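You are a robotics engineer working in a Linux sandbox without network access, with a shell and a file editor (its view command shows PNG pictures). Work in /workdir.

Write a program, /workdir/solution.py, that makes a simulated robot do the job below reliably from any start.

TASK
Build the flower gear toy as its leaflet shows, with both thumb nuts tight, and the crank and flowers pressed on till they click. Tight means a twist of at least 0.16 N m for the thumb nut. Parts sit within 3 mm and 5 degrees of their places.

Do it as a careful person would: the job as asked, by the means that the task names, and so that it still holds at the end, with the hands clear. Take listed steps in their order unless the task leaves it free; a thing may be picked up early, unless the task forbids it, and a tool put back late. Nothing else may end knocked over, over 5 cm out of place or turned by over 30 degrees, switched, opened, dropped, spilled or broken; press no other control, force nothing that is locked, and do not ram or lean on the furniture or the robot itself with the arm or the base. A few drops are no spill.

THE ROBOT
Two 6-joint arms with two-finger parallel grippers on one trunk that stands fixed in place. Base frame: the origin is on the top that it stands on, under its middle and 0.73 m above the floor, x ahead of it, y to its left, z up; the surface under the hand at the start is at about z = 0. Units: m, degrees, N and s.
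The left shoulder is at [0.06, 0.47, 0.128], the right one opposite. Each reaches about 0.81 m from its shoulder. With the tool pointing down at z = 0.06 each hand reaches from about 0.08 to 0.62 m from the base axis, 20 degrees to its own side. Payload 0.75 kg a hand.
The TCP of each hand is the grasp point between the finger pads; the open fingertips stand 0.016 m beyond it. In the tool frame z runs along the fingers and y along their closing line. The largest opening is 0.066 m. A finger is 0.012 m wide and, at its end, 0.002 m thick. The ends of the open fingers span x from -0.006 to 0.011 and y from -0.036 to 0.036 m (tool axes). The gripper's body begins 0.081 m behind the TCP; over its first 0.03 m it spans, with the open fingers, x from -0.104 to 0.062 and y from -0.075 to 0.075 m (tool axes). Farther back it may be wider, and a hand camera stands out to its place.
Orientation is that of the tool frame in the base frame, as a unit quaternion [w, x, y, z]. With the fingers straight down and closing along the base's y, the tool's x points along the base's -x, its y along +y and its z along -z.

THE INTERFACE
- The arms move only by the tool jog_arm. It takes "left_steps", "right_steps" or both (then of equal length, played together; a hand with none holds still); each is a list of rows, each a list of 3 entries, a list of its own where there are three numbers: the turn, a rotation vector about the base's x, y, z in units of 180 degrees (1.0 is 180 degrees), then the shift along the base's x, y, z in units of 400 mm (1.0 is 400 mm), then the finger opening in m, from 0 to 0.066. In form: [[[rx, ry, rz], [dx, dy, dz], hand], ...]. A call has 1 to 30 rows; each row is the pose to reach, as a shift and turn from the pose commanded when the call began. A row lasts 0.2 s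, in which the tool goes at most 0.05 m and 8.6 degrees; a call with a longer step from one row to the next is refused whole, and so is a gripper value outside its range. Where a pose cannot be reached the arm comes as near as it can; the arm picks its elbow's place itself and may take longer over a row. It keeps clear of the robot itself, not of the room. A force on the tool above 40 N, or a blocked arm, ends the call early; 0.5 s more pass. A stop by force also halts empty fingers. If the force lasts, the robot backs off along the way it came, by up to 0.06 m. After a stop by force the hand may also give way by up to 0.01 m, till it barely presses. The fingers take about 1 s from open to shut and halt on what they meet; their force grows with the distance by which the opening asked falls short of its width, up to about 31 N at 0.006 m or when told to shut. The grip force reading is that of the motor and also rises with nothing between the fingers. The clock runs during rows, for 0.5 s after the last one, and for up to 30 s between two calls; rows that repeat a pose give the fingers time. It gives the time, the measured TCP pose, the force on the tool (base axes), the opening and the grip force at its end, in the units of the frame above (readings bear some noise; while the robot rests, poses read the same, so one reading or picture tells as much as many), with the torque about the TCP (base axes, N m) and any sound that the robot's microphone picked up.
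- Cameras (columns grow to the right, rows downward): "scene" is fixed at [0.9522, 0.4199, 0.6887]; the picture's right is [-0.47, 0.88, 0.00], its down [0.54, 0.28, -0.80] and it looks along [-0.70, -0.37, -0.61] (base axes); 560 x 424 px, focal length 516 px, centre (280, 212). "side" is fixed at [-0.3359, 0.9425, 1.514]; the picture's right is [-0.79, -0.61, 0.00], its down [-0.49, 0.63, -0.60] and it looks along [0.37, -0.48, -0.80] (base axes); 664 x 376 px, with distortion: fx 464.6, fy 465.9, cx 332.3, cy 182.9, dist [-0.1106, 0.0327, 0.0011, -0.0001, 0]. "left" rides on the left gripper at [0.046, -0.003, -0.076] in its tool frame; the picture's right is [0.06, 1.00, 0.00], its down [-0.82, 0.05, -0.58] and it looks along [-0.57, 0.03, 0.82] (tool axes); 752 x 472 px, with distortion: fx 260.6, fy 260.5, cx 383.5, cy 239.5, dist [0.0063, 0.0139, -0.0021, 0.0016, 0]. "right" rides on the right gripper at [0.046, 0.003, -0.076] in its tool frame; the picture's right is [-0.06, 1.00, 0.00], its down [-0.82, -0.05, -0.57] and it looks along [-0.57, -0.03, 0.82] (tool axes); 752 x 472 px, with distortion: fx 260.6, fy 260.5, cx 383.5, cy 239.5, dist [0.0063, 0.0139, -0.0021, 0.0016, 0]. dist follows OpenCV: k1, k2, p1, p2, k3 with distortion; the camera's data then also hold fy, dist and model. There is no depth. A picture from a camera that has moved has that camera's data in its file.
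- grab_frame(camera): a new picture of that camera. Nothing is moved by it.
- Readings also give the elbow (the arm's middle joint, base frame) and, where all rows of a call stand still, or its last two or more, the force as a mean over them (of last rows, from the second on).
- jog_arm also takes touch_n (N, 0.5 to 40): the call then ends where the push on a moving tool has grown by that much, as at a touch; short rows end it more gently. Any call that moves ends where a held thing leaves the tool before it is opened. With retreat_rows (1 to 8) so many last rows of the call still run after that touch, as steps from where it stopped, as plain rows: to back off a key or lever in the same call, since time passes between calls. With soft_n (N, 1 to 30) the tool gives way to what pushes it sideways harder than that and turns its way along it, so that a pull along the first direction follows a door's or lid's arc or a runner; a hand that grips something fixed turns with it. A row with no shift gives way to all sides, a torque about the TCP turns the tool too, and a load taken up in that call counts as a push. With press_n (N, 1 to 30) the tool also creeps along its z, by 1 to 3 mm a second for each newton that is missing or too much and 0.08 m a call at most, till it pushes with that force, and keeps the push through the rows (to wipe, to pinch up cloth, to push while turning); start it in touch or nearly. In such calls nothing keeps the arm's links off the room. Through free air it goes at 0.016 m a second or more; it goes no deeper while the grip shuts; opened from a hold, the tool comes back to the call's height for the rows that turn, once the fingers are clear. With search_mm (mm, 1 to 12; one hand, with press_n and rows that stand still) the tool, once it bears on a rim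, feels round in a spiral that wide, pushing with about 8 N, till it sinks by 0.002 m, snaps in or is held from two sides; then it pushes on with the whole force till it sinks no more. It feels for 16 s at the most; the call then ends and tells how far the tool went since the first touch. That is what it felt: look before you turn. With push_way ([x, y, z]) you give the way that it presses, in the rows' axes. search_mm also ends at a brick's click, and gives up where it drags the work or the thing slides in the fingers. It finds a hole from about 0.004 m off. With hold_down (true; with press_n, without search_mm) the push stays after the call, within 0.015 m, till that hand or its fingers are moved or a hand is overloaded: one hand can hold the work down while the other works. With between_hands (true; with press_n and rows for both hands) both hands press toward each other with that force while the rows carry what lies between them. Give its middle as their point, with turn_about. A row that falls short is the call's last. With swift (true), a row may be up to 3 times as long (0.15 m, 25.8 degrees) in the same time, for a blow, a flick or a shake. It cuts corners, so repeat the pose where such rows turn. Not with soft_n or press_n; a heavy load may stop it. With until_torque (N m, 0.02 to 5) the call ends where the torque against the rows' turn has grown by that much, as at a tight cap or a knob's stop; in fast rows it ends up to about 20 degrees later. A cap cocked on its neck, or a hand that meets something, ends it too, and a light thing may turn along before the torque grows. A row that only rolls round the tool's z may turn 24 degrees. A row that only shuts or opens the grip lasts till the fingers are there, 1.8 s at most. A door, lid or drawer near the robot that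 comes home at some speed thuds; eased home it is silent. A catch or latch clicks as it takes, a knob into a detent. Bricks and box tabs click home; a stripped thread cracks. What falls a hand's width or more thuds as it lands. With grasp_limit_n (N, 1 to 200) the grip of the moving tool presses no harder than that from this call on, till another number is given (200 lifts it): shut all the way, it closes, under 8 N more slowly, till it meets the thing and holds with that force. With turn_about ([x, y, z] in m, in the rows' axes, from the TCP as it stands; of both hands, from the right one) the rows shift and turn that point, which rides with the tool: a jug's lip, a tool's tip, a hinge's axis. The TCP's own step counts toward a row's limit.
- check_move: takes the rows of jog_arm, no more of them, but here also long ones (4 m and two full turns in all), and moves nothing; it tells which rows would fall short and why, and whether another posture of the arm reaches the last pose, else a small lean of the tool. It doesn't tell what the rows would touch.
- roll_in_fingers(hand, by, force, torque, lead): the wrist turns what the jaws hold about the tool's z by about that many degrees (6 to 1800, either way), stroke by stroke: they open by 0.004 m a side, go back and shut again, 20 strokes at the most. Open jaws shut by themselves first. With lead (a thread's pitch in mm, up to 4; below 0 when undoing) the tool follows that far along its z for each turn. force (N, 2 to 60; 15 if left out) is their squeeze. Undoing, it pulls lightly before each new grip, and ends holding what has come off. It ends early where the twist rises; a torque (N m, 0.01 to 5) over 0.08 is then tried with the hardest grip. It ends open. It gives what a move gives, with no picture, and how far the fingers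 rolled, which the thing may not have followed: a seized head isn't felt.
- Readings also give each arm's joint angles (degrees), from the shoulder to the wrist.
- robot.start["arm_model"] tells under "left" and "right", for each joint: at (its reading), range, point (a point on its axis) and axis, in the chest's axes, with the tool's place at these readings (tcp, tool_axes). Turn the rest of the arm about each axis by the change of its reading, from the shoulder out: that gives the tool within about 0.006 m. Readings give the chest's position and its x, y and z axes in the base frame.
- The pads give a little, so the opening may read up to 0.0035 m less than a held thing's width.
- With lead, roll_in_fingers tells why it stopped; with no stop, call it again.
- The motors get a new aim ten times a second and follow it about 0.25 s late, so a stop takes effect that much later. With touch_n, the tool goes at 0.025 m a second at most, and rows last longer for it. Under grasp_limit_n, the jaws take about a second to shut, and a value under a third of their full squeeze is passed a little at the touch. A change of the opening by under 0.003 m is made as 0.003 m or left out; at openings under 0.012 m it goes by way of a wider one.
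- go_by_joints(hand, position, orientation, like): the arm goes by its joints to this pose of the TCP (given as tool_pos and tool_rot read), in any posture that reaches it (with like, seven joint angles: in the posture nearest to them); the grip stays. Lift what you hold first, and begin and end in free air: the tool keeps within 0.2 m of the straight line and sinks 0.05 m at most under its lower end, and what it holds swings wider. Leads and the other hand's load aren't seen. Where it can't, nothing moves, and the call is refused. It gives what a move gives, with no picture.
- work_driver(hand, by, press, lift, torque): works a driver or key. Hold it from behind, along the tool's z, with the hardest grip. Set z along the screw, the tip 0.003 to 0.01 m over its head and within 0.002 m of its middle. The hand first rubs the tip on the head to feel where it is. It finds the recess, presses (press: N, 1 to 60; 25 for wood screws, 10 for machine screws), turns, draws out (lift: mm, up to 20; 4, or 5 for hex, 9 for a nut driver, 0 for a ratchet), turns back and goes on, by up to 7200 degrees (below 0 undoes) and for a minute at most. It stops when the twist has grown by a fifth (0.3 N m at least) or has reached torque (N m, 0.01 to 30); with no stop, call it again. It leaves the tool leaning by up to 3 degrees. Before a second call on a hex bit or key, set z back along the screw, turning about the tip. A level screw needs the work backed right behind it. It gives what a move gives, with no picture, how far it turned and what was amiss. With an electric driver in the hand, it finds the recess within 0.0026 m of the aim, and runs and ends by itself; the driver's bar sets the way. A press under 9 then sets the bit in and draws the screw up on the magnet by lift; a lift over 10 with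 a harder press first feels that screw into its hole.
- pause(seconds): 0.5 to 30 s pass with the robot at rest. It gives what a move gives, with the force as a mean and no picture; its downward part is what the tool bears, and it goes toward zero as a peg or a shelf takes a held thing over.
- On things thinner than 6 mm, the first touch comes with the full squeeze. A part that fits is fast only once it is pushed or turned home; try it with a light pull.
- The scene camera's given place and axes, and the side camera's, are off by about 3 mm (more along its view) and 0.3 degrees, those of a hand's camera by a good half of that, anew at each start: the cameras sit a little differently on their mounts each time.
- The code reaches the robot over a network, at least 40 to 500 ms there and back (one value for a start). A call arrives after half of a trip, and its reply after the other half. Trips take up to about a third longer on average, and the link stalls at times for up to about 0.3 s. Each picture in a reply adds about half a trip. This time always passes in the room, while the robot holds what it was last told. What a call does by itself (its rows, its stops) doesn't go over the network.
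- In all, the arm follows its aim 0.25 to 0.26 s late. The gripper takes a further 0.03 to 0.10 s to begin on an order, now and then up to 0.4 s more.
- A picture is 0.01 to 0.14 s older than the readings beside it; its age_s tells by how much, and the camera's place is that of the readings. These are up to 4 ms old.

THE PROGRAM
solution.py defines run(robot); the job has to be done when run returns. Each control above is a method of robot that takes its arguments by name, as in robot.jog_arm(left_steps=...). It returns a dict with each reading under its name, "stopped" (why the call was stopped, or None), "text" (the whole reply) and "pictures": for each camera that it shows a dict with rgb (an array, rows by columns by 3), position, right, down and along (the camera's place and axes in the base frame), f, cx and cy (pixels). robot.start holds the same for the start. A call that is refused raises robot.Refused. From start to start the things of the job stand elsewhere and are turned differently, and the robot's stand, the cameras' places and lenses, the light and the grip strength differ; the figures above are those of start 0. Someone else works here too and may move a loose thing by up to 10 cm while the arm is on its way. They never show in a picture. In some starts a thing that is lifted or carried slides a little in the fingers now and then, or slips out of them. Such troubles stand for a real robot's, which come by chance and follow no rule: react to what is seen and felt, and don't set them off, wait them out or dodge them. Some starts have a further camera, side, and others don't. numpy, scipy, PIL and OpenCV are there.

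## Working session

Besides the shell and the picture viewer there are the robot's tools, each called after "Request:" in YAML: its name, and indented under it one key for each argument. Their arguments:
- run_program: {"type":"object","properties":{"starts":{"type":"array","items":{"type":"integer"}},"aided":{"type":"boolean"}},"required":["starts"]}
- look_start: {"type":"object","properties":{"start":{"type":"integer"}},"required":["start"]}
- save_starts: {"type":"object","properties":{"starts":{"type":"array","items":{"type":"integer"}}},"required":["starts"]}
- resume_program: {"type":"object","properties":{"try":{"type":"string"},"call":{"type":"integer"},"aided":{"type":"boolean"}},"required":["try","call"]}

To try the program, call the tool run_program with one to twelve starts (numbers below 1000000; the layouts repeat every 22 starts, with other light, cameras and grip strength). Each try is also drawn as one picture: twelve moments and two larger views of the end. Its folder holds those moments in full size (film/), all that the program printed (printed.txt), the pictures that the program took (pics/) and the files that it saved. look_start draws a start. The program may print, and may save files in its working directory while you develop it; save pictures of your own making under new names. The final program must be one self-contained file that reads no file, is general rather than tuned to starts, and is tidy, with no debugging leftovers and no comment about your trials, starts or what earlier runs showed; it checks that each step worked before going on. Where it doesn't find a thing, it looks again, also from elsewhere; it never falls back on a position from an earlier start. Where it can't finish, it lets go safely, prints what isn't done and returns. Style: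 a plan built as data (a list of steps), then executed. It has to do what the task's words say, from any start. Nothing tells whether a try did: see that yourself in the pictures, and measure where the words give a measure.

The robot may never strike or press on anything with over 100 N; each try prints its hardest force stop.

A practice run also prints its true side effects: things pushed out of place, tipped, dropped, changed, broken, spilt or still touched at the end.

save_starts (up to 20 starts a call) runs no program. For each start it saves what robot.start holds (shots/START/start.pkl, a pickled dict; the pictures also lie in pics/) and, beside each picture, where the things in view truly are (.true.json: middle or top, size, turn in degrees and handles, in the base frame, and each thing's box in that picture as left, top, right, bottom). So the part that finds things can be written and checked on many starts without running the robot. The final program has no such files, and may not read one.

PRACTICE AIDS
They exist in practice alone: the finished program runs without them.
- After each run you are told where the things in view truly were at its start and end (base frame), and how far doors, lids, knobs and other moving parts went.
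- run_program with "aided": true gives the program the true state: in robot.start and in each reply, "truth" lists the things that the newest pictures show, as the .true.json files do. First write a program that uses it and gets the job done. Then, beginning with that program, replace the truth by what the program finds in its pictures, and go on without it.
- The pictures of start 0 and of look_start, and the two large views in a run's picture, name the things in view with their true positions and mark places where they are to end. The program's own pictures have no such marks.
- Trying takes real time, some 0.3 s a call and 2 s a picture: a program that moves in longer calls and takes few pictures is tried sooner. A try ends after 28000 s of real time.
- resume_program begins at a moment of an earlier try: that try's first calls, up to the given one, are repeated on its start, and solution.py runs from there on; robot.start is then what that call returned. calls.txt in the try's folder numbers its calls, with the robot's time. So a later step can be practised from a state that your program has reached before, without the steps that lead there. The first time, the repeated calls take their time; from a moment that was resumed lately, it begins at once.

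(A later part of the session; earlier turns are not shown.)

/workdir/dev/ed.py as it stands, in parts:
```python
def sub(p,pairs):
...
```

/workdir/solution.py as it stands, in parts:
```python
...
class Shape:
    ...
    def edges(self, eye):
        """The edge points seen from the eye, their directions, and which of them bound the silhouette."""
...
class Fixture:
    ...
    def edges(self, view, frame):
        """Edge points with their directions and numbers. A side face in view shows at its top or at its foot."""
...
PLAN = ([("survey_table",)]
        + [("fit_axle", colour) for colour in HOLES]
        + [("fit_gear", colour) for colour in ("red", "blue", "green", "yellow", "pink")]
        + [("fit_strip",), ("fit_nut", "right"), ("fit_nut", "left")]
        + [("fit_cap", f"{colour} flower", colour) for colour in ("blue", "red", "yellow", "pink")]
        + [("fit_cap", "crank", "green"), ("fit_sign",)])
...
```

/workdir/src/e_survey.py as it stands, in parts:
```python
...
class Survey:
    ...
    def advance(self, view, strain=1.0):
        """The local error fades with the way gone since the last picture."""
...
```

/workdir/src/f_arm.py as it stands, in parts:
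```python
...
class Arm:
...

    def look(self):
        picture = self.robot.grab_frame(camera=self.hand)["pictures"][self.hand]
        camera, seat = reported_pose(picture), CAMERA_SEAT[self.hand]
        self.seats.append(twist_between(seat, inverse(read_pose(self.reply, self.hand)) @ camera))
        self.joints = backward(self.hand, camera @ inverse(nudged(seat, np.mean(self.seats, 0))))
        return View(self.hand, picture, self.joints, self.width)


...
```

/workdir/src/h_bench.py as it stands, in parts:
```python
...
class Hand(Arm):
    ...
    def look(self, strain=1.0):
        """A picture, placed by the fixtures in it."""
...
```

```bash
cd /workdir; sed -n 250,490p src/k_job.py
```

```text
    def fit_gear(self, colour):
        """Its teeth are turned to fall between those of the neighbours that are there."""
        order = list(HOLES)
        neighbours = [other for other in order if abs(order.index(other) - order.index(colour)) == 1
                      and self.parts[f"{other} gear"].anchor == "base"]
        phase = np.angle(sum(-np.exp(-1j * TEETH[other] * yaw_of(self.parts[f"{other} gear"].local)) for other in neighbours))
        seat = Seat(flat_pose(HOLES[colour], AXLE_LINE, phase / TEETH[colour], BASE_TOP), 20, TEETH[colour])
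        self.mount(self.parts[f"{colour} gear"], seat, 7 * DEG)

    def fit_strip(self):
        self.mount(self.parts["strip"], Seat(pose((0, AXLE_LINE, POST_TOP)), STUD_TOP - POST_TOP, 1), 0.7 * DEG)

    def start_nut(self, part, side, seat):
        """Sets a nut on its stud with the wrist wound back, and gives it the first turn."""
        hand = self.bring(part, seat, [side], 400.0)
        rolled = -SIDE[side] * hand.joints_for(self.over_seat(hand, hand.seat, 0))[5]
        seat = hand.seat._replace(frame=hand.seat.frame @ flat_pose(0, 0, rolled - WOUND_BACK))
        for _ in range(3):
            self.engage(hand, seat, 1.3, 2.5)
            before = self.off_seat(part.frame, seat)[2]
            if hand.roll(WOUND_UP, 12.0, until_torque=0.15):
                hand.reset_aim()
            height = self.off_seat(part.frame, seat)[2]
            log("  first turn", before, height, hand.rolled / DEG)  #dbg
            if hand.rolled > WOUND_UP - 10 * DEG and height < min(THREAD_LENGTH + 0.3, before - 0.3):
                break
            hand.roll(WOUND_BACK - 10 * DEG, 12.0)
        else:
            raise Trouble(f"the {part.name} does not take the thread")
        hand.held = None
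        part.put(shifted(seat.frame, (THREAD_LENGTH - 0.75 * THREAD_PITCH) * Z), "base")
        hand.relax()
        self.wind_back(hand, part)

    def wind_back(self, hand, part):
        """Lets go of a nut, winds the wrist back, and measures how high the nut stands on its stud."""
        hand.squeeze(CLEAR_OF_NUT)
        hand.roll(WOUND_BACK)
        self.survey.doubt("base", 2.5, 0.7 * DEG)
        view = hand.look()
        part.put(inverse(self.survey.frame("base")) @ best_spin(NUT, part.frame, [view], []), "base")
        frame, agrees = hand.study(view, part, np.r_[0.4, 0.4, 1.0, 1 * DEG, 1 * DEG, 10 * DEG], 6)
        log("  nut", "%.2f" % agrees, part.local[2, 3] - NUT_SEAT, frame[2, 3] - NUT_SEAT)  #dbg
        if agrees < PLAUSIBLE:
            hand.back_off()
            frame, agrees = self.inspect(part, MISFITS[:2])
            log("  inspected", "%.2f" % agrees, show(twist_between(part.frame, frame)))  #dbg
            if agrees < PLAUSIBLE or length((frame - part.frame)[:2, 3]) > 3:
                part.put(None)
                raise Trouble(f"the {part.name} did not stay on its stud")
        part.local[2, 3] = frame[2, 3]

    def grip_nut(self, hand, part):
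        """Shuts the fingers on a nut that is on its stud, with the wrist wound back."""
        hold = NUT.holds[0]
        above = (hold.centre[2] + PAD[2] - hold.reach) * Z
        if length(part.frame[:3, 3] + above - hand.tool[:3, 3]) > 12 or abs(hand.rolled - WOUND_BACK) > 20 * DEG:
            rolled = -SIDE[hand.hand] * hand.joints_for(pose(part.frame[:3, 3] + above, hanging(0)))[5]
            hand.travel(backed(pose(part.frame[:3, 3] + above, hanging(rolled - WOUND_BACK))), CLEAR_OF_NUT)
            hand.look()
        hand.slide(pose(part.frame[:3, 3] + above, turn_onto(hand.tool[:3, 2], -Z) @ hand.tool[:3, :3]), step=2.0)
        hand.relax(0)

    def wrench(self, hand):
        """Winds the wrist up, little by little, against a nut that has stopped. Tells whether it bore the twist."""
        twists = [0.0]
        while len(twists) < 16 and np.mean(twists[-2:]) < TIGHT and hand.rolled < WOUND_UP + 5 * DEG:
            hand.roll(-SIDE[hand.hand] * hand.aim[5] + 1.0 * DEG)
            twists.append(hand.twist)
        log("   twists", np.array(twists), hand.rolled / DEG)  #dbg
        return np.mean(twists[-2:]) >= TIGHT

    def tighten_nut(self, part, side):
        """Runs a nut down stroke by stroke, the last of the way slowly, and tries its twist."""
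        for stroke in range(16):
            hand = self.use(side)
            self.grip_nut(hand, part)
            quick = min(WOUND_BACK + (part.local[2, 3] - NUT_SEAT - 0.9) / THREAD_PITCH * 2 * np.pi, WOUND_UP)
            stopped = quick > WOUND_BACK + 30 * DEG and hand.roll(quick, until_torque=0.15)
            if not stopped and quick < WOUND_UP:
                stopped = hand.roll(WOUND_UP - 10 * DEG, 4.0, until_torque=0.1)
            part.local[2, 3] -= THREAD_PITCH * (hand.rolled - WOUND_BACK) / (2 * np.pi)
            log("  stroke", hand.rolled / DEG, stopped, "%.2f" % hand.twist, hand.width)  #dbg
            tight = (stopped or hand.twist > 0.17) and self.wrench(hand)
            if stopped:
                hand.squeeze(CLEAR_OF_NUT)
                hand.reset_aim()
            self.wind_back(hand, part)
            height = part.local[2, 3] - NUT_SEAT
            if tight and height > 2.0:
                raise Trouble(f"the {part.name} binds above its seat")
            if tight:
                return hand.back_off()
            if stroke > 2 and height > THREAD_LENGTH - 0.7:
                part.leave(part.frame)
                raise Trouble(f"the {part.name} has not taken the thread")
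        raise Trouble(f"the {part.name} does not get tight")

    def fit_nut(self, side):
        part, seat = self.parts[f"{side} nut"], Seat(pose((POSTS[side], AXLE_LINE, NUT_SEAT)), STUD_TOP - NUT_SEAT, 12)
        if part.local is None:
            self.find(part)
        off = self.off_seat(part.frame, seat)
        if length(off[:2]) < 4 and off[2] < THREAD_LENGTH - 0.7 and part.frame[2, 2] > 0.98:
            part.put(shifted(seat.frame, off[2] * Z), "base")
        if part.anchor != "base":
            self.start_nut(part, side, seat)
        self.tighten_nut(part, side)

    def press(self, hand, point, most):
        """Bears down on a point harder and harder till there is a click, and eases off. Tells whether there was one."""
        for aim in [hand.bearing(point, force) for force in range(14, most + 1, 4)]:
            if hand.clicked:
                break
            if hand.send([aim] * 4):
                hand.reset_aim()
                break
            log("  press", hand.clicked, hand.tool[:3, 3], hand.reply[hand.hand + "_force"], hand.width)  #dbg
        hand.relax()
        return hand.clicked

    def fingertip_pose(self, point):
        """The handiest way to set one corner of the shut fingertips on a point: the side, and the tool's pose."""
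        tools = np.array([pose(point - axes @ (corner, 0, PAD[2]), axes) for yaw in range(0, 360, 15)
                          for pitch, corner in ((-6, FINGER[0, 1]), (6, FINGER[0, 2])) for axes in [hanging(yaw * DEG, pitch * DEG)]])
        fingers, solids = hand_points(0), self.bench.near(point, 200)
        room = np.array([clearance(placed(tool, fingers[fingers[:, 2] < 8]), solids, 5.0) for tool in tools])
        costs = np.array([ease(side, self.survey.offsets(side), tools, 2.0) + 0.3 * (5 - room) ** 2 for side in SIDE])
        side, best = np.unravel_index(np.argmin(costs), costs.shape)
        log("  tip", list(SIDE)[side], describe(tools[best]), room[best], costs.min())  #dbg
        return list(SIDE)[side], tools[best]

    def click_cap(self, part):
        """Presses a flower or the crank home with the shut fingertips. Tells whether it clicked."""
        top = 100 * Z * (1 - part.kind.shape.first_hit(100 * Z, np.zeros((1, 3)))[0])
        side, tool = self.fingertip_pose(placed(part.frame, top))
        hand, tool = self.use(side), inverse(part.frame) @ tool
        hand.clicked = False
        hand.travel(shifted(part.frame @ tool, 25 * Z), 0)
        hand.look()
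        hand.slide(shifted(part.frame @ tool, 10 * Z), step=3.0)
        hand.dip(part.frame @ tool, 3.0)
        log("  tips", show(twist_between(part.frame @ tool, hand.tool)))  #dbg
        part.fast = self.press(hand, placed(part.frame, top), 42)
        log("  tips", show(twist_between(part.frame @ tool, hand.tool)))  #dbg
        hand.slide(shifted(hand.tool, 30 * Z), step=6.0)
        self.survey.doubt("base", 0.5, 0.2 * DEG)

    def fit_cap(self, name, colour):
        """Sets a flower or the crank on a gear's spigot. If it is held about its middle, it is pressed on at once."""
        part, seat = self.parts[name], Seat(pose((HOLES[colour], AXLE_LINE, HUB_TOP)), SPIGOT_TOP - HUB_TOP, 24)
        if part.fast:
            return
        if part.anchor != "base":
            hand = self.bring(part, seat)
            self.engage(hand, hand.seat, 4.0)
            part.fast = hand.clicked or hand.leg.grip.hold.centre[0] == 0 and self.press(hand, part.frame[:3, 3], 30)
            log("  pressed", show(self.off_seat(part.frame, hand.seat)))  #dbg
            self.leave_seated(hand)
        if not part.fast:
            self.click_cap(part)
        if not part.fast:
            self.check_seat(part, seat._replace(frame=flat_pose(*seat.frame[:2, 3], yaw_of(part.local), HUB_TOP)))
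            raise Trouble(f"the {name} did not click")

    def fit_sign(self):
        """The sign goes in by the corner under the fingers, is drawn against the slot's end, and is then set upright."""
        hand = self.bring(self.parts["sign"], Seat(pose((*SLOT.mean(0), BASE_TOP - SLOT_DEPTH)), SLOT_DEPTH, 1))
        corner, across = SIGN.shape.high * X, self.survey.frame("base")[:3, 1]

        def tilted(inside, depth, tilt):
            lean = pose(corner + (-inside, 0, SLOT_DEPTH - depth), turn(Y * tilt * DEG))
            return Seat(hand.seat.frame @ lean @ pose(-corner), depth, 1)

        self.engage(hand, tilted(7, 7, 9), 3.5, 5.0, across[None], 0.5)
        beside = self.off_seat(hand.held.frame, hand.seat)[:3] @ across * across
        hand.slide(*[self.over_seat(hand, tilted(*stage), 0, beside) for stage in ((-4, 6, 9), (-5, 6, 4), (-5, 6, 0), (-4, 11, 0))], step=1.0)
        log("  upright", show(self.off_seat(hand.held.frame, hand.seat)), hand.reply[hand.hand + "_force"])  #dbg
        hand.dip(self.over_seat(hand, hand.seat, -1.0, self.off_seat(hand.held.frame, hand.seat)[:3] * [1, 1, 0]), 4.0)
        log("  down", show(self.off_seat(hand.held.frame, hand.seat)), hand.reply[hand.hand + "_force"])  #dbg
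        self.survey.doubt("base", 3.0, 0.5 * DEG)
        if self.off_seat(hand.held.frame, hand.seat)[2] > SLOT_DEPTH - 5:
            raise Trouble("the sign does not go down into its slot")
        self.leave_seated(hand)

    def recover(self):
        """Brings the hands clear after a trouble, and looks anew where things are."""
        self.come_clear(keep=True)
        if self.bench.seen_parts():
            self.find_parts(self.look_round(self.busy))

    def do(self, action, *details):
        """Carries out one step of the plan, with new tries after troubles. Tells whether it is done."""
        for attempt in range(7):
            try:
                if attempt:
                    self.recover()
                getattr(self, action)(*details)
                return True
            except self.faults as trouble:
                print(f"{wording(action, *details)}: {trouble}")
                log("TROUBLE", action, details, "call", self.robot.calls, trouble, "" if isinstance(trouble, Trouble) else traceback.format_exc())  #dbg
        return False

    def withdraw(self):
        """Leaves both hands empty and clear of everything."""
        for _ in range(3):
            try:
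                self.come_clear(keep=False)
                for hand in self.hands.values():
                    self.park(hand)
                return
            except self.faults as trouble:
                print(f"withdraw: {trouble}")
                log("TROUBLE withdraw", trouble, traceback.format_exc())  #dbg
        for hand in self.hands.values():
            hand.squeeze(hand.width + 10)


def wording(action, *details):
    return " ".join([action.replace("_", " "), *details[:1]])


PLAN = ([("survey_table",)]
        + [("fit_axle", colour) for colour in HOLES]
        + [("fit_gear", colour) for colour in ("red", "blue", "green", "yellow", "pink")]
        + [("fit_strip",), ("fit_nut", "right"), ("fit_nut", "left")]
        + [("fit_cap", f"{colour} flower", colour) for colour in ("blue", "red", "yellow", "pink")]
        + [("fit_cap", "crank", "green"), ("fit_sign",)])


def run(robot):
    crew, steps = Crew(robot), list(PLAN)
    while steps and crew.do(*steps[0]):
        steps.pop(0)
    crew.withdraw()
    print("Not done: " + "; ".join(wording(*step) for step in steps) if steps else "The toy is built.")
```

```bash
cd /workdir; cat > src/head.txt <<'EOF'
"""Builds the flower gear toy in the order of its leaflet. The steps are listed in PLAN, at the end of the file.

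The hand cameras do all the measuring: the edges of the base and the boards tell where a hand truly is, and the parts
are found by their colours and fitted by their edges. Lengths are in mm and angles in radians; a pose is a 4 x 4 matrix.
"""
EOF
python3 dev/build.py final; cp solution.py tmp/final_v1.py; python3 -m pyflakes solution.py 2>&1 | head; grep -n "log(\|dbg\|strain" solution.py | head; python3 dev/build.py
```

```text
2160 lines
python3.13: No module named pyflakes
623:    def advance(self, view, strain=1.0):
633:        self.cover[slot, slot] += ARM_SPREAD[LOCAL] ** 2 * (strain ** 2 - keep ** 2)
1117:            inside, outside = np.split(np.where(shown, np.log(sampled(view.rgb, at).min(2) + 10.0), np.nan), 2, 1)
1249:    def look(self, strain=1.0):
1252:        self.survey.advance(view, strain)
2248 lines
```

```bash
cd /workdir/dev; python3 - <<'EOF'
from ed import sub
sub('e_survey.py',[("def advance(self, view, strain=1.0):","def advance(self, view):"),("(strain ** 2 - keep ** 2)","(1 - keep ** 2)")])
sub('h_bench.py',[("def look(self, strain=1.0):","def look(self):"),("self.survey.advance(view, strain)","self.survey.advance(view)")])
EOF
cd ..; grep -rn "strain" src dev/tail.py; python3 dev/build.py
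```

```text
2248 linesgrep: src/__pycache__/h_bench.cpython-313.pyc: binary file matches
grep: src/__pycache__/e_survey.cpython-313.pyc: binary file matches
```

Request:
run_program:
  starts: [108,111,112,113,115,116,117,118,119,120,122,131]
  aided: true

```text
start 108: the program ran to its end; ended at 1153 s after 690 calls; force stops 0; side effects: none; picture: runs/040_start108/film.png
truly, at the start (base frame, m): gear toy base middle [0.284, -0.02, 0.027], turned -87.0 degrees; green hub gear middle [0.244, 0.406, 0.034], turned 177.0 degrees; red hub gear middle [0.345, 0.365, 0.034], turned -72.0 degrees; yellow hub gear middle [0.242, 0.314, 0.034], turned -31.0 degrees; blue hub gear middle [0.349, 0.215, 0.034], turned -38.0 degrees; pink hub gear middle [0.352, 0.29, 0.034], turned -21.0 degrees; bridge strip middle [0.394, -0.019, 0.018], turned -91.0 degrees; gift sign middle [0.235, -0.4, 0.026], turned -90.0 degrees; green crank middle [0.321, -0.496, 0.008], turned -92.0 degrees; red flower middle [0.268, -0.408, 0.028], turned 87.0 degrees; yellow flower middle [0.455, -0.179, 0.011], turned -129.0 degrees; blue flower middle [0.281, -0.335, 0.028], turned -18.0 degrees; pink flower middle [0.492, -0.453, 0.011], turned 116.0 degrees; thumb nut middle [0.178, -0.211, 0.007], turned 108.0 degrees; thumb nut middle [0.366, -0.378, 0.024], turned 46.0 degrees; flower board middle [0.31, -0.34, 0.012], turned -90.0 degrees
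truly, at the end (base frame, m): gear toy base middle [0.273, -0.017, 0.027], turned -87.0 degrees; green hub gear middle [0.279, 0.078, 0.041], turned -175.0 degrees; red hub gear middle [0.282, 0.026, 0.041], turned -69.0 degrees; yellow hub gear middle [0.285, -0.022, 0.041], turned -14.0 degrees; blue hub gear middle [0.288, -0.068, 0.041], turned -26.0 degrees; pink hub gear middle [0.289, -0.11, 0.041], turned -71.0 degrees; bridge strip middle [0.285, -0.016, 0.041], turned -87.0 degrees; gift sign middle [0.229, -0.019, 0.031], turned -87.0 degrees; green crank middle [0.277, 0.084, 0.068], turned 107.0 degrees; red flower middle [0.282, 0.026, 0.06], turned 79.0 degrees; yellow flower middle [0.285, -0.022, 0.06], turned -148.0 degrees; blue flower middle [0.288, -0.068, 0.06], turned -42.0 degrees; pink flower middle [0.289, -0.11, 0.06], turned -117.0 degrees; thumb nut middle [0.277, 0.124, 0.051], turned -157.0 degrees; thumb nut middle [0.293, -0.156, 0.051], turned 166.0 degrees; gear board middle [0.276, 0.289, 0.009], turned -89.0 degrees
fit gear pink: the pink gear is not where it was
fit cap yellow flower: the base is not where it was

start 111: the program ran to its end; ended at 1137 s after 594 calls; force stops 0; side effects: none; picture: runs/040_start111/film.png
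truly, at the start (base frame, m): gear toy base middle [0.284, -0.035, 0.027], turned -93.0 degrees; green hub gear middle [0.289, 0.174, 0.034], turned 175.0 degrees; red hub gear middle [0.409, 0.373, 0.034], turned 107.0 degrees; yellow hub gear middle [0.279, 0.329, 0.034], turned 117.0 degrees; blue hub gear middle [0.388, 0.266, 0.034], turned 168.0 degrees; pink hub gear middle [0.309, 0.46, 0.011], turned 160.0 degrees; bridge strip middle [0.394, -0.011, 0.018], turned -91.0 degrees; gift sign middle [0.242, -0.427, 0.026], turned -89.0 degrees; green crank middle [0.375, -0.47, 0.025], turned -70.0 degrees; red flower middle [0.284, -0.436, 0.028], turned -64.0 degrees; yellow flower middle [0.418, -0.366, 0.028], turned 12.0 degrees; blue flower middle [0.349, -0.408, 0.028], turned -1.0 degrees; pink flower middle [0.342, -0.315, 0.028], turned 170.0 degrees; thumb nut middle [0.179, -0.023, 0.007], turned -97.0 degrees; thumb nut middle [0.288, -0.266, 0.024], turned -12.0 degrees; bridge rest middle [0.394, -0.011, 0.007], turned -91.0 degrees
truly, at the end (base frame, m): gear toy base middle [0.272, -0.035, 0.027], turned -94.0 degrees; green hub gear middle [0.29, 0.057, 0.041], turned -159.0 degrees; red hub gear middle [0.287, 0.006, 0.041], turned 104.0 degrees; yellow hub gear middle [0.284, -0.043, 0.041], turned 130.0 degrees; blue hub gear middle [0.281, -0.088, 0.041], turned 166.0 degrees; pink hub gear middle [0.278, -0.131, 0.041], turned -5.0 degrees; bridge strip middle [0.284, -0.036, 0.041], turned -94.0 degrees; gift sign middle [0.229, -0.032, 0.031], turned -94.0 degrees; green crank middle [0.289, 0.063, 0.068], turned 100.0 degrees; red flower middle [0.287, 0.006, 0.06], turned -48.0 degrees; yellow flower middle [0.284, -0.043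, 0.06], turned 11.0 degrees; blue flower middle [0.281, -0.088, 0.06], turned 11.0 degrees; pink flower middle [0.278, -0.131, 0.06], turned 162.0 degrees; thumb nut middle [0.294, 0.104, 0.051], turned 28.0 degrees; thumb nut middle [0.275, -0.176, 0.051], turned 113.0 degrees; flower board middle [0.316, -0.366, 0.012], turned -90.0 degrees
fit gear green: the green gear is not where it was
fit strip: the right arm was stopped: stopped in row 7 (right hand): the held thing left the tool; the commanded pose is now the measured one

start 112: the program ran to its end; ended at 1183 s after 558 calls; force stops 0; side effects: none; picture: runs/040_start112/film.png
truly, at the start (base frame, m): gear toy base middle [0.28, -0.025, 0.027], turned -90.0 degrees; green hub gear middle [0.287, 0.243, 0.034], turned -85.0 degrees; red hub gear middle [0.39, 0.393, 0.034], turned 67.0 degrees; yellow hub gear middle [0.28, 0.356, 0.034], turned -51.0 degrees; blue hub gear middle [0.371, 0.193, 0.034], turned 33.0 degrees; pink hub gear middle [0.373, 0.295, 0.034], turned -17.0 degrees; bridge strip middle [0.4, -0.025, 0.018], turned -90.0 degrees; gift sign middle [0.235, -0.4, 0.026], turned -90.0 degrees; green crank middle [0.38, -0.179, 0.008], turned -98.0 degrees; red flower middle [0.391, -0.356, 0.028], turned -135.0 degrees; yellow flower middle [0.303, -0.438, 0.028], turned -135.0 degrees; blue flower middle [0.33, -0.375, 0.028], turned 41.0 degrees; pink flower middle [0.276, -0.298, 0.028], turned -90.0 degrees; thumb nut middle [0.185, -0.221, 0.007], turned -46.0 degrees; thumb nut middle [0.204, -0.329, 0.024], turned -15.0 degrees; bridge rest middle [0.4, -0.025, 0.007], turned -90.0 degrees
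truly, at the end (base frame, m): gear toy base middle [0.27, -0.028, 0.027], turned -93.0 degrees; green hub gear middle [0.287, 0.065, 0.041], turned -54.0 degrees; red hub gear middle [0.283, 0.013, 0.041], turned 69.0 degrees; yellow hub gear middle [0.281, -0.035, 0.041], turned -47.0 degrees; blue hub gear middle [0.279, -0.081, 0.041], turned 27.0 degrees; pink hub gear middle [0.277, -0.124, 0.041], turned -38.0 degrees; bridge strip middle [0.281, -0.029, 0.041], turned -93.0 degrees; gift sign middle [0.226, -0.026, 0.031], turned -92.0 degrees; green crank middle [0.288, 0.059, 0.068], turned -75.0 degrees; red flower middle [0.283, 0.013, 0.06], turned -168.0 degrees; yellow flower middle [0.281, -0.035, 0.06], turned -108.0 degrees; blue flower middle [0.279, -0.081, 0.06], turned 13.0 degrees; pink flower middle [0.277, -0.124, 0.06], turned -77.0 degrees; thumb nut middle [0.289, 0.111, 0.051], turned -164.0 degrees; thumb nut middle [0.275, -0.169, 0.051], turned 75.0 degrees; gear board middle [0.297, 0.29, 0.009], turned -85.0 degrees

start 113: the program ran to its end; ended at 1166 s after 662 calls; force stops 0; side effects: none; picture: runs/040_start113/film.png
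truly, at the start (base frame, m): gear toy base middle [0.293, 0.041, 0.027], turned -89.0 degrees; green hub gear middle [0.295, 0.295, 0.034], turned -90.0 degrees; red hub gear middle [0.43, 0.411, 0.031], turned 95.0 degrees; yellow hub gear middle [0.295, 0.385, 0.034], turned -56.0 degrees; blue hub gear middle [0.38, 0.265, 0.034], turned -39.0 degrees; pink hub gear middle [0.272, 0.456, 0.034], turned 37.0 degrees; bridge strip middle [0.399, 0.029, 0.018], turned -90.0 degrees; gift sign middle [0.235, -0.35, 0.026], turned -90.0 degrees; green crank middle [0.315, -0.197, 0.025], turned -4.0 degrees; red flower middle [0.486, -0.421, 0.011], turned -74.0 degrees; yellow flower middle [0.309, -0.355, 0.028], turned 102.0 degrees; blue flower middle [0.218, -0.427, 0.011], turned 73.0 degrees; pink flower middle [0.434, -0.145, 0.017], turned 172.0 degrees; thumb nut middle [0.176, -0.147, 0.007], turned 13.0 degrees; thumb nut middle [0.319, -0.246, 0.024], turned 166.0 degrees; bridge rest middle [0.399, 0.029, 0.007], turned -90.0 degrees
truly, at the end (base frame, m): gear toy base middle [0.288, 0.041, 0.027], turned -91.0 degrees; green hub gear middle [0.301, 0.135, 0.041], turned -78.0 degrees; red hub gear middle [0.301, 0.083, 0.041], turned 71.0 degrees; yellow hub gear middle [0.3, 0.034, 0.041], turned -44.0 degrees; blue hub gear middle [0.299, -0.011, 0.041], turned -32.0 degrees; pink hub gear middle [0.299, -0.054, 0.041], turned 4.0 degrees; bridge strip middle [0.3, 0.041, 0.041], turned -91.0 degrees; gift sign middle [0.244, 0.041, 0.031], turned -91.0 degrees; green crank middle [0.297, 0.139, 0.068], turned 133.0 degrees; red flower middle [0.301, 0.083, 0.06], turned 43.0 degrees; yellow flower middle [0.3, 0.034, 0.06], turned 89.0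 degrees; blue flower middle [0.299, -0.011, 0.06], turned -151.0 degrees; pink flower middle [0.299, -0.054, 0.06], turned -120.0 degrees; thumb nut middle [0.302, 0.181, 0.051], turned 155.0 degrees; thumb nut middle [0.299, -0.1, 0.051], turned -71.0 degrees; gear board middle [0.309, 0.34, 0.009], turned -90.0 degrees
fit cap blue flower: the right arm was stopped: it fell short
fit cap blue flower: the right arm was stopped: it fell short
fit cap blue flower: the right arm was stopped: it fell short
fit cap blue flower: the right arm was stopped: it fell short

start 115: the program ran to its end; ended at 1083 s after 566 calls; force stops 0; side effects: none; picture: runs/040_start115/film.png
truly, at the start (base frame, m): gear toy base middle [0.286, -0.02, 0.027], turned -94.0 degrees; steel axle middle [0.208, 0.361, 0.022], turned -88.0 degrees; green hub gear middle [0.282, 0.238, 0.034], turned -88.0 degrees; steel axle middle [0.209, 0.321, 0.022], turned -88.0 degrees; red hub gear middle [0.37, 0.415, 0.032], turned 84.0 degrees; steel axle middle [0.211, 0.281, 0.022], turned -88.0 degrees; yellow hub gear middle [0.281, 0.397, 0.034], turned 110.0 degrees; steel axle middle [0.212, 0.241, 0.022], turned -88.0 degrees; blue hub gear middle [0.368, 0.211, 0.034], turned -37.0 degrees; steel axle middle [0.213, 0.201, 0.022], turned -88.0 degrees; pink hub gear middle [0.37, 0.286, 0.034], turned -20.0 degrees; bridge strip middle [0.4, -0.025, 0.018], turned -90.0 degrees; gift sign middle [0.235, -0.4, 0.026], turned -90.0 degrees; green crank middle [0.429, -0.212, 0.008], turned -77.0 degrees; red flower middle [0.392, -0.296, 0.028], turned -66.0 degrees; yellow flower middle [0.337, -0.391, 0.028], turned 115.0 degrees
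truly, at the end (base frame, m): gear toy base middle [0.275, -0.026, 0.027], turned -96.0 degrees; green hub gear middle [0.297, 0.066, 0.041], turned -58.0 degrees; red hub gear middle [0.291, 0.015, 0.041], turned -23.0 degrees; yellow hub gear middle [0.286, -0.033, 0.041], turned 98.0 degrees; blue hub gear middle [0.281, -0.079, 0.041], turned -37.0 degrees; steel axle middle [0.276, -0.121, 0.027], turned -62.0 degrees; pink hub gear middle [0.276, -0.121, 0.041], turned -39.0 degrees; bridge strip middle [0.287, -0.027, 0.041], turned -96.0 degrees; gift sign middle [0.231, -0.021, 0.031], turned -97.0 degrees; green crank middle [0.298, 0.06, 0.068], turned -80.0 degrees; red flower middle [0.291, 0.015, 0.06], turned -111.0 degrees; yellow flower middle [0.286, -0.033, 0.06], turned 128.0 degrees; blue flower middle [0.281, -0.079, 0.06], turned 9.0 degrees; pink flower middle [0.276, -0.121, 0.06], turned -141.0 degrees; thumb nut middle [0.302, 0.112, 0.051], turned -91.0 degrees; thumb nut middle [0.272, -0.166, 0.051], turned 96.0 degrees
fit gear pink: the pink gear is not where it was

start 116: the program ran to its end; ended at 1080 s after 655 calls; force stops 0; side effects: none; picture: runs/040_start116/film.png
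truly, at the start (base frame, m): gear toy base middle [0.279, -0.013, 0.027], turned -88.0 degrees; green hub gear middle [0.287, 0.248, 0.034], turned -87.0 degrees; red hub gear middle [0.418, 0.403, 0.029], turned -100.0 degrees; yellow hub gear middle [0.224, 0.408, 0.034], turned 98.0 degrees; blue hub gear middle [0.373, 0.222, 0.034], turned -36.0 degrees; pink hub gear middle [0.374, 0.297, 0.034], turned -19.0 degrees; bridge strip middle [0.394, -0.013, 0.018], turned -95.0 degrees; gift sign middle [0.233, -0.397, 0.026], turned -92.0 degrees; green crank middle [0.328, -0.505, 0.008], turned 177.0 degrees; red flower middle [0.335, -0.371, 0.028], turned 179.0 degrees; yellow flower middle [0.333, -0.297, 0.028], turned -116.0 degrees; blue flower middle [0.273, -0.341, 0.028], turned -29.0 degrees; pink flower middle [0.314, -0.22, 0.028], turned -7.0 degrees; thumb nut middle [0.185, -0.117, 0.007], turned -167.0 degrees; thumb nut middle [0.361, -0.471, 0.012], turned 58.0 degrees; bridge rest middle [0.394, -0.013, 0.007], turned -95.0 degrees
truly, at the end (base frame, m): gear toy base middle [0.268, -0.014, 0.027], turned -88.0 degrees; green hub gear middle [0.276, 0.081, 0.041], turned -75.0 degrees; red hub gear middle [0.278, 0.029, 0.041], turned -125.0 degrees; yellow hub gear middle [0.28, -0.02, 0.041], turned 107.0 degrees; blue hub gear middle [0.281, -0.065, 0.041], turned -28.0 degrees; pink hub gear middle [0.283, -0.108, 0.041], turned -34.0 degrees; bridge strip middle [0.279, -0.013, 0.041], turned -88.0 degrees; gift sign middle [0.224, -0.015, 0.031], turned -88.0 degrees; green crank middle [0.278, 0.076, 0.068], turned -71.0 degrees; red flower middle [0.278, 0.029, 0.06], turned -163.0 degrees; yellow flower middle [0.28, -0.02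, 0.06], turned -103.0 degrees; blue flower middle [0.281, -0.065, 0.06], turned -43.0 degrees; pink flower middle [0.283, -0.108, 0.06], turned -13.0 degrees; thumb nut middle [0.275, 0.127, 0.051], turned 1.0 degrees; thumb nut middle [0.285, -0.153, 0.051], turned 133.0 degrees; gear board middle [0.298, 0.294, 0.009], turned -87.0 degrees

start 117: the program ran to its end; ended at 1624 s after 991 calls; force stops 0; side effects: none; picture: runs/040_start117/film.png
truly, at the start (base frame, m): gear toy base middle [0.28, -0.033, 0.027], turned -86.0 degrees; green hub gear middle [0.202, 0.419, 0.028], turned 71.0 degrees; red hub gear middle [0.404, 0.386, 0.034], turned 42.0 degrees; yellow hub gear middle [0.278, 0.312, 0.034], turned 178.0 degrees; blue hub gear middle [0.325, 0.198, 0.034], turned 128.0 degrees; pink hub gear middle [0.379, 0.292, 0.034], turned 122.0 degrees; bridge strip middle [0.4, -0.025, 0.018], turned -90.0 degrees; gift sign middle [0.235, -0.4, 0.026], turned -90.0 degrees; green crank middle [0.422, -0.409, 0.015], turned -88.0 degrees; red flower middle [0.187, -0.347, 0.013], turned 105.0 degrees; yellow flower middle [0.316, -0.444, 0.028], turned -115.0 degrees; blue flower middle [0.29, -0.364, 0.028], turned -176.0 degrees; pink flower middle [0.285, -0.246, 0.028], turned -139.0 degrees; thumb nut middle [0.174, -0.018, 0.007], turned 107.0 degrees; thumb nut middle [0.407, -0.271, 0.024], turned -33.0 degrees; bridge rest middle [0.4, -0.025, 0.007], turned -90.0 degrees
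truly, at the end (base frame, m): gear toy base middle [0.273, -0.032, 0.027], turned -86.0 degrees; green hub gear middle [0.278, 0.063, 0.041], turned 106.0 degrees; red hub gear middle [0.282, 0.011, 0.041], turned 40.0 degrees; yellow hub gear middle [0.286, -0.037, 0.041], turned -161.0 degrees; blue hub gear middle [0.288, -0.083, 0.041], turned 154.0 degrees; pink hub gear middle [0.291, -0.125, 0.041], turned -102.0 degrees; bridge strip middle [0.284, -0.032, 0.041], turned -86.0 degrees; gift sign middle [0.229, -0.034, 0.031], turned -86.0 degrees; green crank middle [0.276, 0.069, 0.068], turned 106.0 degrees; red flower middle [0.282, 0.011, 0.06], turned 139.0 degrees; yellow flower middle [0.286, -0.037, 0.06], turned -101.0 degrees; blue flower middle [0.288, -0.083, 0.06], turned -161.0 degrees; pink flower middle [0.291, -0.125, 0.06], turned -131.0 degrees; thumb nut middle [0.276, 0.109, 0.051], turned -124.0 degrees; thumb nut middle [0.294, -0.171, 0.051], turned -115.0 degrees; flower board middle [0.308, -0.34, 0.012], turned -90.0 degrees
fit gear pink: the pink gear does not go into its place
fit gear pink: the pink gear does not go into its place
fit gear pink: the pink gear does not go into its place
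fit gear pink: the pink gear does not go into its place
fit cap red flower: the right arm was stopped: it fell short

start 118: the program ran to its end; ended at 1144 s after 559 calls; force stops 1, the hardest at 40 N; side effects: none; picture: runs/040_start118/film.png
truly, at the start (base frame, m): gear toy base middle [0.278, -0.04, 0.027], turned -92.0 degrees; steel axle middle [0.225, 0.37, 0.022], turned -90.0 degrees; green hub gear middle [0.282, 0.245, 0.034], turned -67.0 degrees; steel axle middle [0.225, 0.33, 0.022], turned -90.0 degrees; red hub gear middle [0.39, 0.391, 0.034], turned 154.0 degrees; yellow hub gear middle [0.301, 0.353, 0.034], turned -179.0 degrees; blue hub gear middle [0.397, 0.16, 0.031], turned -162.0 degrees; pink hub gear middle [0.385, 0.29, 0.034], turned -22.0 degrees; bridge strip middle [0.403, -0.041, 0.018], turned -91.0 degrees; gift sign middle [0.235, -0.4, 0.026], turned -90.0 degrees; green crank middle [0.245, -0.471, 0.015], turned 68.0 degrees; red flower middle [0.296, -0.334, 0.028], turned 149.0 degrees; yellow flower middle [0.371, -0.238, 0.028], turned 75.0 degrees; blue flower middle [0.229, -0.333, 0.028], turned -50.0 degrees; pink flower middle [0.46, -0.455, 0.011], turned -55.0 degrees; thumb nut middle [0.178, -0.056, 0.007], turned 101.0 degrees
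truly, at the end (base frame, m): gear toy base middle [0.265, -0.039, 0.027], turned -91.0 degrees; green hub gear middle [0.278, 0.055, 0.041], turned -51.0 degrees; red hub gear middle [0.278, 0.003, 0.041], turned 143.0 degrees; yellow hub gear middle [0.276, -0.045, 0.041], turned -166.0 degrees; blue hub gear middle [0.275, -0.091, 0.041], turned -110.0 degrees; pink hub gear middle [0.275, -0.134, 0.041], turned -146.0 degrees; bridge strip middle [0.276, -0.039, 0.041], turned -91.0 degrees; gift sign middle [0.221, -0.038, 0.031], turned -91.0 degrees; green crank middle [0.272, 0.057, 0.068], turned 164.0 degrees; red flower middle [0.278, 0.003, 0.06], turned 134.0 degrees; yellow flower middle [0.276, -0.045, 0.06], turned 74.0 degrees; blue flower middle [0.275, -0.091, 0.06], turned -105.0 degrees; pink flower middle [0.275, -0.134, 0.06], turned 58.0 degrees; thumb nut middle [0.28, 0.101, 0.051], turned -119.0 degrees; thumb nut middle [0.274, -0.179, 0.051], turned 37.0 degrees; flower board middle [0.309, -0.34, 0.012], turned -90.0 degrees

start 119: the program ran to its end; ended at 1212 s after 613 calls; force stops 0; side effects: none; picture: runs/040_start119/film.png
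truly, at the start (base frame, m): gear toy base middle [0.277, -0.037, 0.027], turned -94.0 degrees; green hub gear middle [0.295, 0.245, 0.034], turned -90.0 degrees; red hub gear middle [0.393, 0.38, 0.034], turned -111.0 degrees; yellow hub gear middle [0.273, 0.366, 0.034], turned -21.0 degrees; blue hub gear middle [0.374, 0.187, 0.034], turned 22.0 degrees; pink hub gear middle [0.408, 0.263, 0.034], turned 117.0 degrees; bridge strip middle [0.4, -0.025, 0.018], turned -90.0 degrees; gift sign middle [0.238, -0.4, 0.026], turned -92.0 degrees; green crank middle [0.295, -0.322, 0.025], turned -179.0 degrees; red flower middle [0.417, -0.215, 0.016], turned -129.0 degrees; yellow flower middle [0.361, -0.346, 0.028], turned 175.0 degrees; blue flower middle [0.499, -0.437, 0.011], turned 89.0 degrees; pink flower middle [0.297, -0.243, 0.028], turned -43.0 degrees; thumb nut middle [0.165, -0.299, 0.007], turned 68.0 degrees; thumb nut middle [0.328, -0.392, 0.024], turned 159.0 degrees; flower board middle [0.315, -0.343, 0.012], turned -92.0 degrees
truly, at the end (base frame, m): gear toy base middle [0.266, -0.055, 0.027], turned -96.0 degrees; green hub gear middle [0.288, 0.037, 0.041], turned -57.0 degrees; red hub gear middle [0.282, -0.015, 0.041], turned -116.0 degrees; yellow hub gear middle [0.277, -0.063, 0.041], turned 10.0 degrees; blue hub gear middle [0.272, -0.108, 0.041], turned 23.0 degrees; pink hub gear middle [0.267, -0.151, 0.041], turned 101.0 degrees; bridge strip middle [0.277, -0.057, 0.041], turned -96.0 degrees; gift sign middle [0.222, -0.05, 0.031], turned -97.0 degrees; green crank middle [0.287, 0.043, 0.068], turned 96.0 degrees; red flower middle [0.282, -0.015, 0.06], turned -157.0 degrees; yellow flower middle [0.277, -0.063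, 0.06], turned -171.0 degrees; blue flower middle [0.272, -0.108, 0.06], turned -111.0 degrees; pink flower middle [0.267, -0.151, 0.06], turned -81.0 degrees; thumb nut middle [0.293, 0.083, 0.051], turned -157.0 degrees; thumb nut middle [0.262, -0.196, 0.051], turned -81.0 degrees; flower board middle [0.314, -0.344, 0.012], turned -92.0 degrees
fit gear blue: the blue gear is not where it was

start 120: the program ran to its end; ended at 1036 s after 615 calls; force stops 0; side effects: none; picture: runs/040_start120/film.png
truly, at the start (base frame, m): gear toy base middle [0.278, -0.036, 0.027], turned -94.0 degrees; steel axle middle [0.225, 0.37, 0.022], turned -90.0 degrees; green hub gear middle [0.295, 0.245, 0.034], turned -90.0 degrees; steel axle middle [0.225, 0.33, 0.022], turned -90.0 degrees; red hub gear middle [0.38, 0.365, 0.034], turned -73.0 degrees; steel axle middle [0.225, 0.29, 0.022], turned -90.0 degrees; yellow hub gear middle [0.295, 0.335, 0.034], turned -56.0 degrees; steel axle middle [0.225, 0.25, 0.022], turned -90.0 degrees; blue hub gear middle [0.407, 0.158, 0.03], turned -35.0 degrees; steel axle middle [0.225, 0.21, 0.022], turned -90.0 degrees; pink hub gear middle [0.438, 0.233, 0.024], turned -153.0 degrees; bridge strip middle [0.4, -0.025, 0.018], turned -90.0 degrees; gift sign middle [0.235, -0.4, 0.026], turned -90.0 degrees; green crank middle [0.33, -0.349, 0.025], turned 91.0 degrees; red flower middle [0.333, -0.421, 0.028], turned -127.0 degrees; yellow flower middle [0.437, -0.438, 0.013], turned 20.0 degrees
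truly, at the end (base frame, m): gear toy base middle [0.27, -0.044, 0.027], turned -96.0 degrees; green hub gear middle [0.291, 0.048, 0.041], turned -83.0 degrees; red hub gear middle [0.286, -0.004, 0.041], turned -78.0 degrees; yellow hub gear middle [0.281, -0.052, 0.041], turned -50.0 degrees; blue hub gear middle [0.276, -0.097, 0.041], turned 25.0 degrees; pink hub gear middle [0.272, -0.14, 0.041], turned -150.0 degrees; bridge strip middle [0.282, -0.045, 0.041], turned -96.0 degrees; gift sign middle [0.226, -0.04, 0.031], turned -96.0 degrees; green crank middle [0.291, 0.054, 0.068], turned 96.0 degrees; red flower middle [0.286, -0.004, 0.06], turned -111.0 degrees; yellow flower middle [0.281, -0.052, 0.06], turned -6.0 degrees; blue flower middle [0.276, -0.097, 0.06], turned 130.0 degrees; pink flower middle [0.272, -0.14, 0.06], turned -21.0 degrees; thumb nut middle [0.296, 0.094, 0.051], turned 59.0 degrees; thumb nut middle [0.267, -0.185, 0.051], turned -46.0 degrees; flower board middle [0.309, -0.34, 0.012], turned -90.0 degrees
fit gear pink: the fingers did not close on the pink gear

start 122: the program ran to its end; ended at 1070 s after 629 calls; force stops 0; side effects: none; picture: runs/040_start122/film.png
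truly, at the start (base frame, m): gear toy base middle [0.28, -0.025, 0.027], turned -90.0 degrees; steel axle middle [0.222, 0.361, 0.022], turned -90.0 degrees; green hub gear middle [0.276, 0.18, 0.034], turned 169.0 degrees; steel axle middle [0.222, 0.321, 0.022], turned -90.0 degrees; red hub gear middle [0.377, 0.355, 0.034], turned -73.0 degrees; steel axle middle [0.221, 0.281, 0.022], turned -90.0 degrees; yellow hub gear middle [0.292, 0.325, 0.034], turned -57.0 degrees; steel axle middle [0.221, 0.241, 0.022], turned -90.0 degrees; blue hub gear middle [0.407, 0.197, 0.034], turned 65.0 degrees; steel axle middle [0.221, 0.201, 0.022], turned -90.0 degrees; pink hub gear middle [0.298, 0.456, 0.011], turned 117.0 degrees; bridge strip middle [0.391, -0.023, 0.018], turned -90.0 degrees; gift sign middle [0.235, -0.4, 0.026], turned -90.0 degrees; green crank middle [0.286, -0.443, 0.025], turned -156.0 degrees; red flower middle [0.376, -0.207, 0.015], turned 174.0 degrees; yellow flower middle [0.303, -0.291, 0.028], turned -62.0 degrees
truly, at the end (base frame, m): gear toy base middle [0.27, -0.026, 0.027], turned -92.0 degrees; green hub gear middle [0.285, 0.069, 0.041], turned -156.0 degrees; red hub gear middle [0.283, 0.016, 0.041], turned -73.0 degrees; yellow hub gear middle [0.281, -0.033, 0.041], turned -45.0 degrees; blue hub gear middle [0.28, -0.078, 0.041], turned 69.0 degrees; pink hub gear middle [0.279, -0.121, 0.041], turned 34.0 degrees; bridge strip middle [0.281, -0.026, 0.041], turned -92.0 degrees; gift sign middle [0.226, -0.024, 0.031], turned -92.0 degrees; green crank middle [0.283, 0.075, 0.068], turned 101.0 degrees; red flower middle [0.283, 0.016, 0.06], turned 88.0 degrees; yellow flower middle [0.281, -0.033, 0.06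], turned -106.0 degrees; blue flower middle [0.28, -0.078, 0.06], turned 13.0 degrees; pink flower middle [0.279, -0.121, 0.06], turned -63.0 degrees; thumb nut middle [0.286, 0.114, 0.051], turned 58.0 degrees; thumb nut middle [0.278, -0.166, 0.051], turned 132.0 degrees; flower board middle [0.31, -0.34, 0.012], turned -90.0 degrees

start 131: the program ran to its end; ended at 1052 s after 582 calls; force stops 0; side effects: none; picture: runs/040_start131/film.png
truly, at the start (base frame, m): gear toy base middle [0.28, -0.025, 0.027], turned -90.0 degrees; green hub gear middle [0.286, 0.182, 0.034], turned -17.0 degrees; red hub gear middle [0.371, 0.405, 0.034], turned -170.0 degrees; yellow hub gear middle [0.296, 0.3, 0.034], turned -111.0 degrees; blue hub gear middle [0.385, 0.222, 0.034], turned -36.0 degrees; pink hub gear middle [0.386, 0.297, 0.034], turned -19.0 degrees; bridge strip middle [0.393, -0.029, 0.018], turned -94.0 degrees; gift sign middle [0.235, -0.4, 0.026], turned -90.0 degrees; green crank middle [0.38, -0.414, 0.025], turned 118.0 degrees; red flower middle [0.291, -0.269, 0.028], turned 18.0 degrees; yellow flower middle [0.41, -0.286, 0.028], turned 160.0 degrees; blue flower middle [0.355, -0.353, 0.028], turned 53.0 degrees; pink flower middle [0.211, -0.477, 0.013], turned 62.0 degrees; thumb nut middle [0.183, -0.171, 0.007], turned 66.0 degrees; thumb nut middle [0.408, -0.473, 0.013], turned -173.0 degrees; gear board middle [0.311, 0.292, 0.009], turned -87.0 degrees
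truly, at the end (base frame, m): gear toy base middle [0.272, -0.025, 0.027], turned -89.0 degrees; green hub gear middle [0.282, 0.07, 0.041], turned 28.0 degrees; red hub gear middle [0.283, 0.018, 0.041], turned -179.0 degrees; yellow hub gear middle [0.284, -0.031, 0.041], turned -76.0 degrees; blue hub gear middle [0.285, -0.077, 0.041], turned -28.0 degrees; pink hub gear middle [0.286, -0.119, 0.041], turned -35.0 degrees; bridge strip middle [0.283, -0.025, 0.041], turned -89.0 degrees; gift sign middle [0.228, -0.026, 0.031], turned -89.0 degrees; green crank middle [0.281, 0.076, 0.068], turned 104.0 degrees; red flower middle [0.283, 0.018, 0.06], turned 16.0 degrees; yellow flower middle [0.284, -0.031, 0.06], turned 136.0 degrees; blue flower middle [0.285, -0.077, 0.06], turned 76.0 degrees; pink flower middle [0.286, -0.119, 0.06], turned 45.0 degrees; thumb nut middle [0.282, 0.116, 0.051], turned -155.0 degrees; thumb nut middle [0.287, -0.165, 0.051], turned -14.0 degrees; flower board middle [0.31, -0.337, 0.012], turned -91.0 degrees
fit cap pink flower: the fingers did not close on the pink flower
fit cap pink flower: the pink flower is not where it was
```

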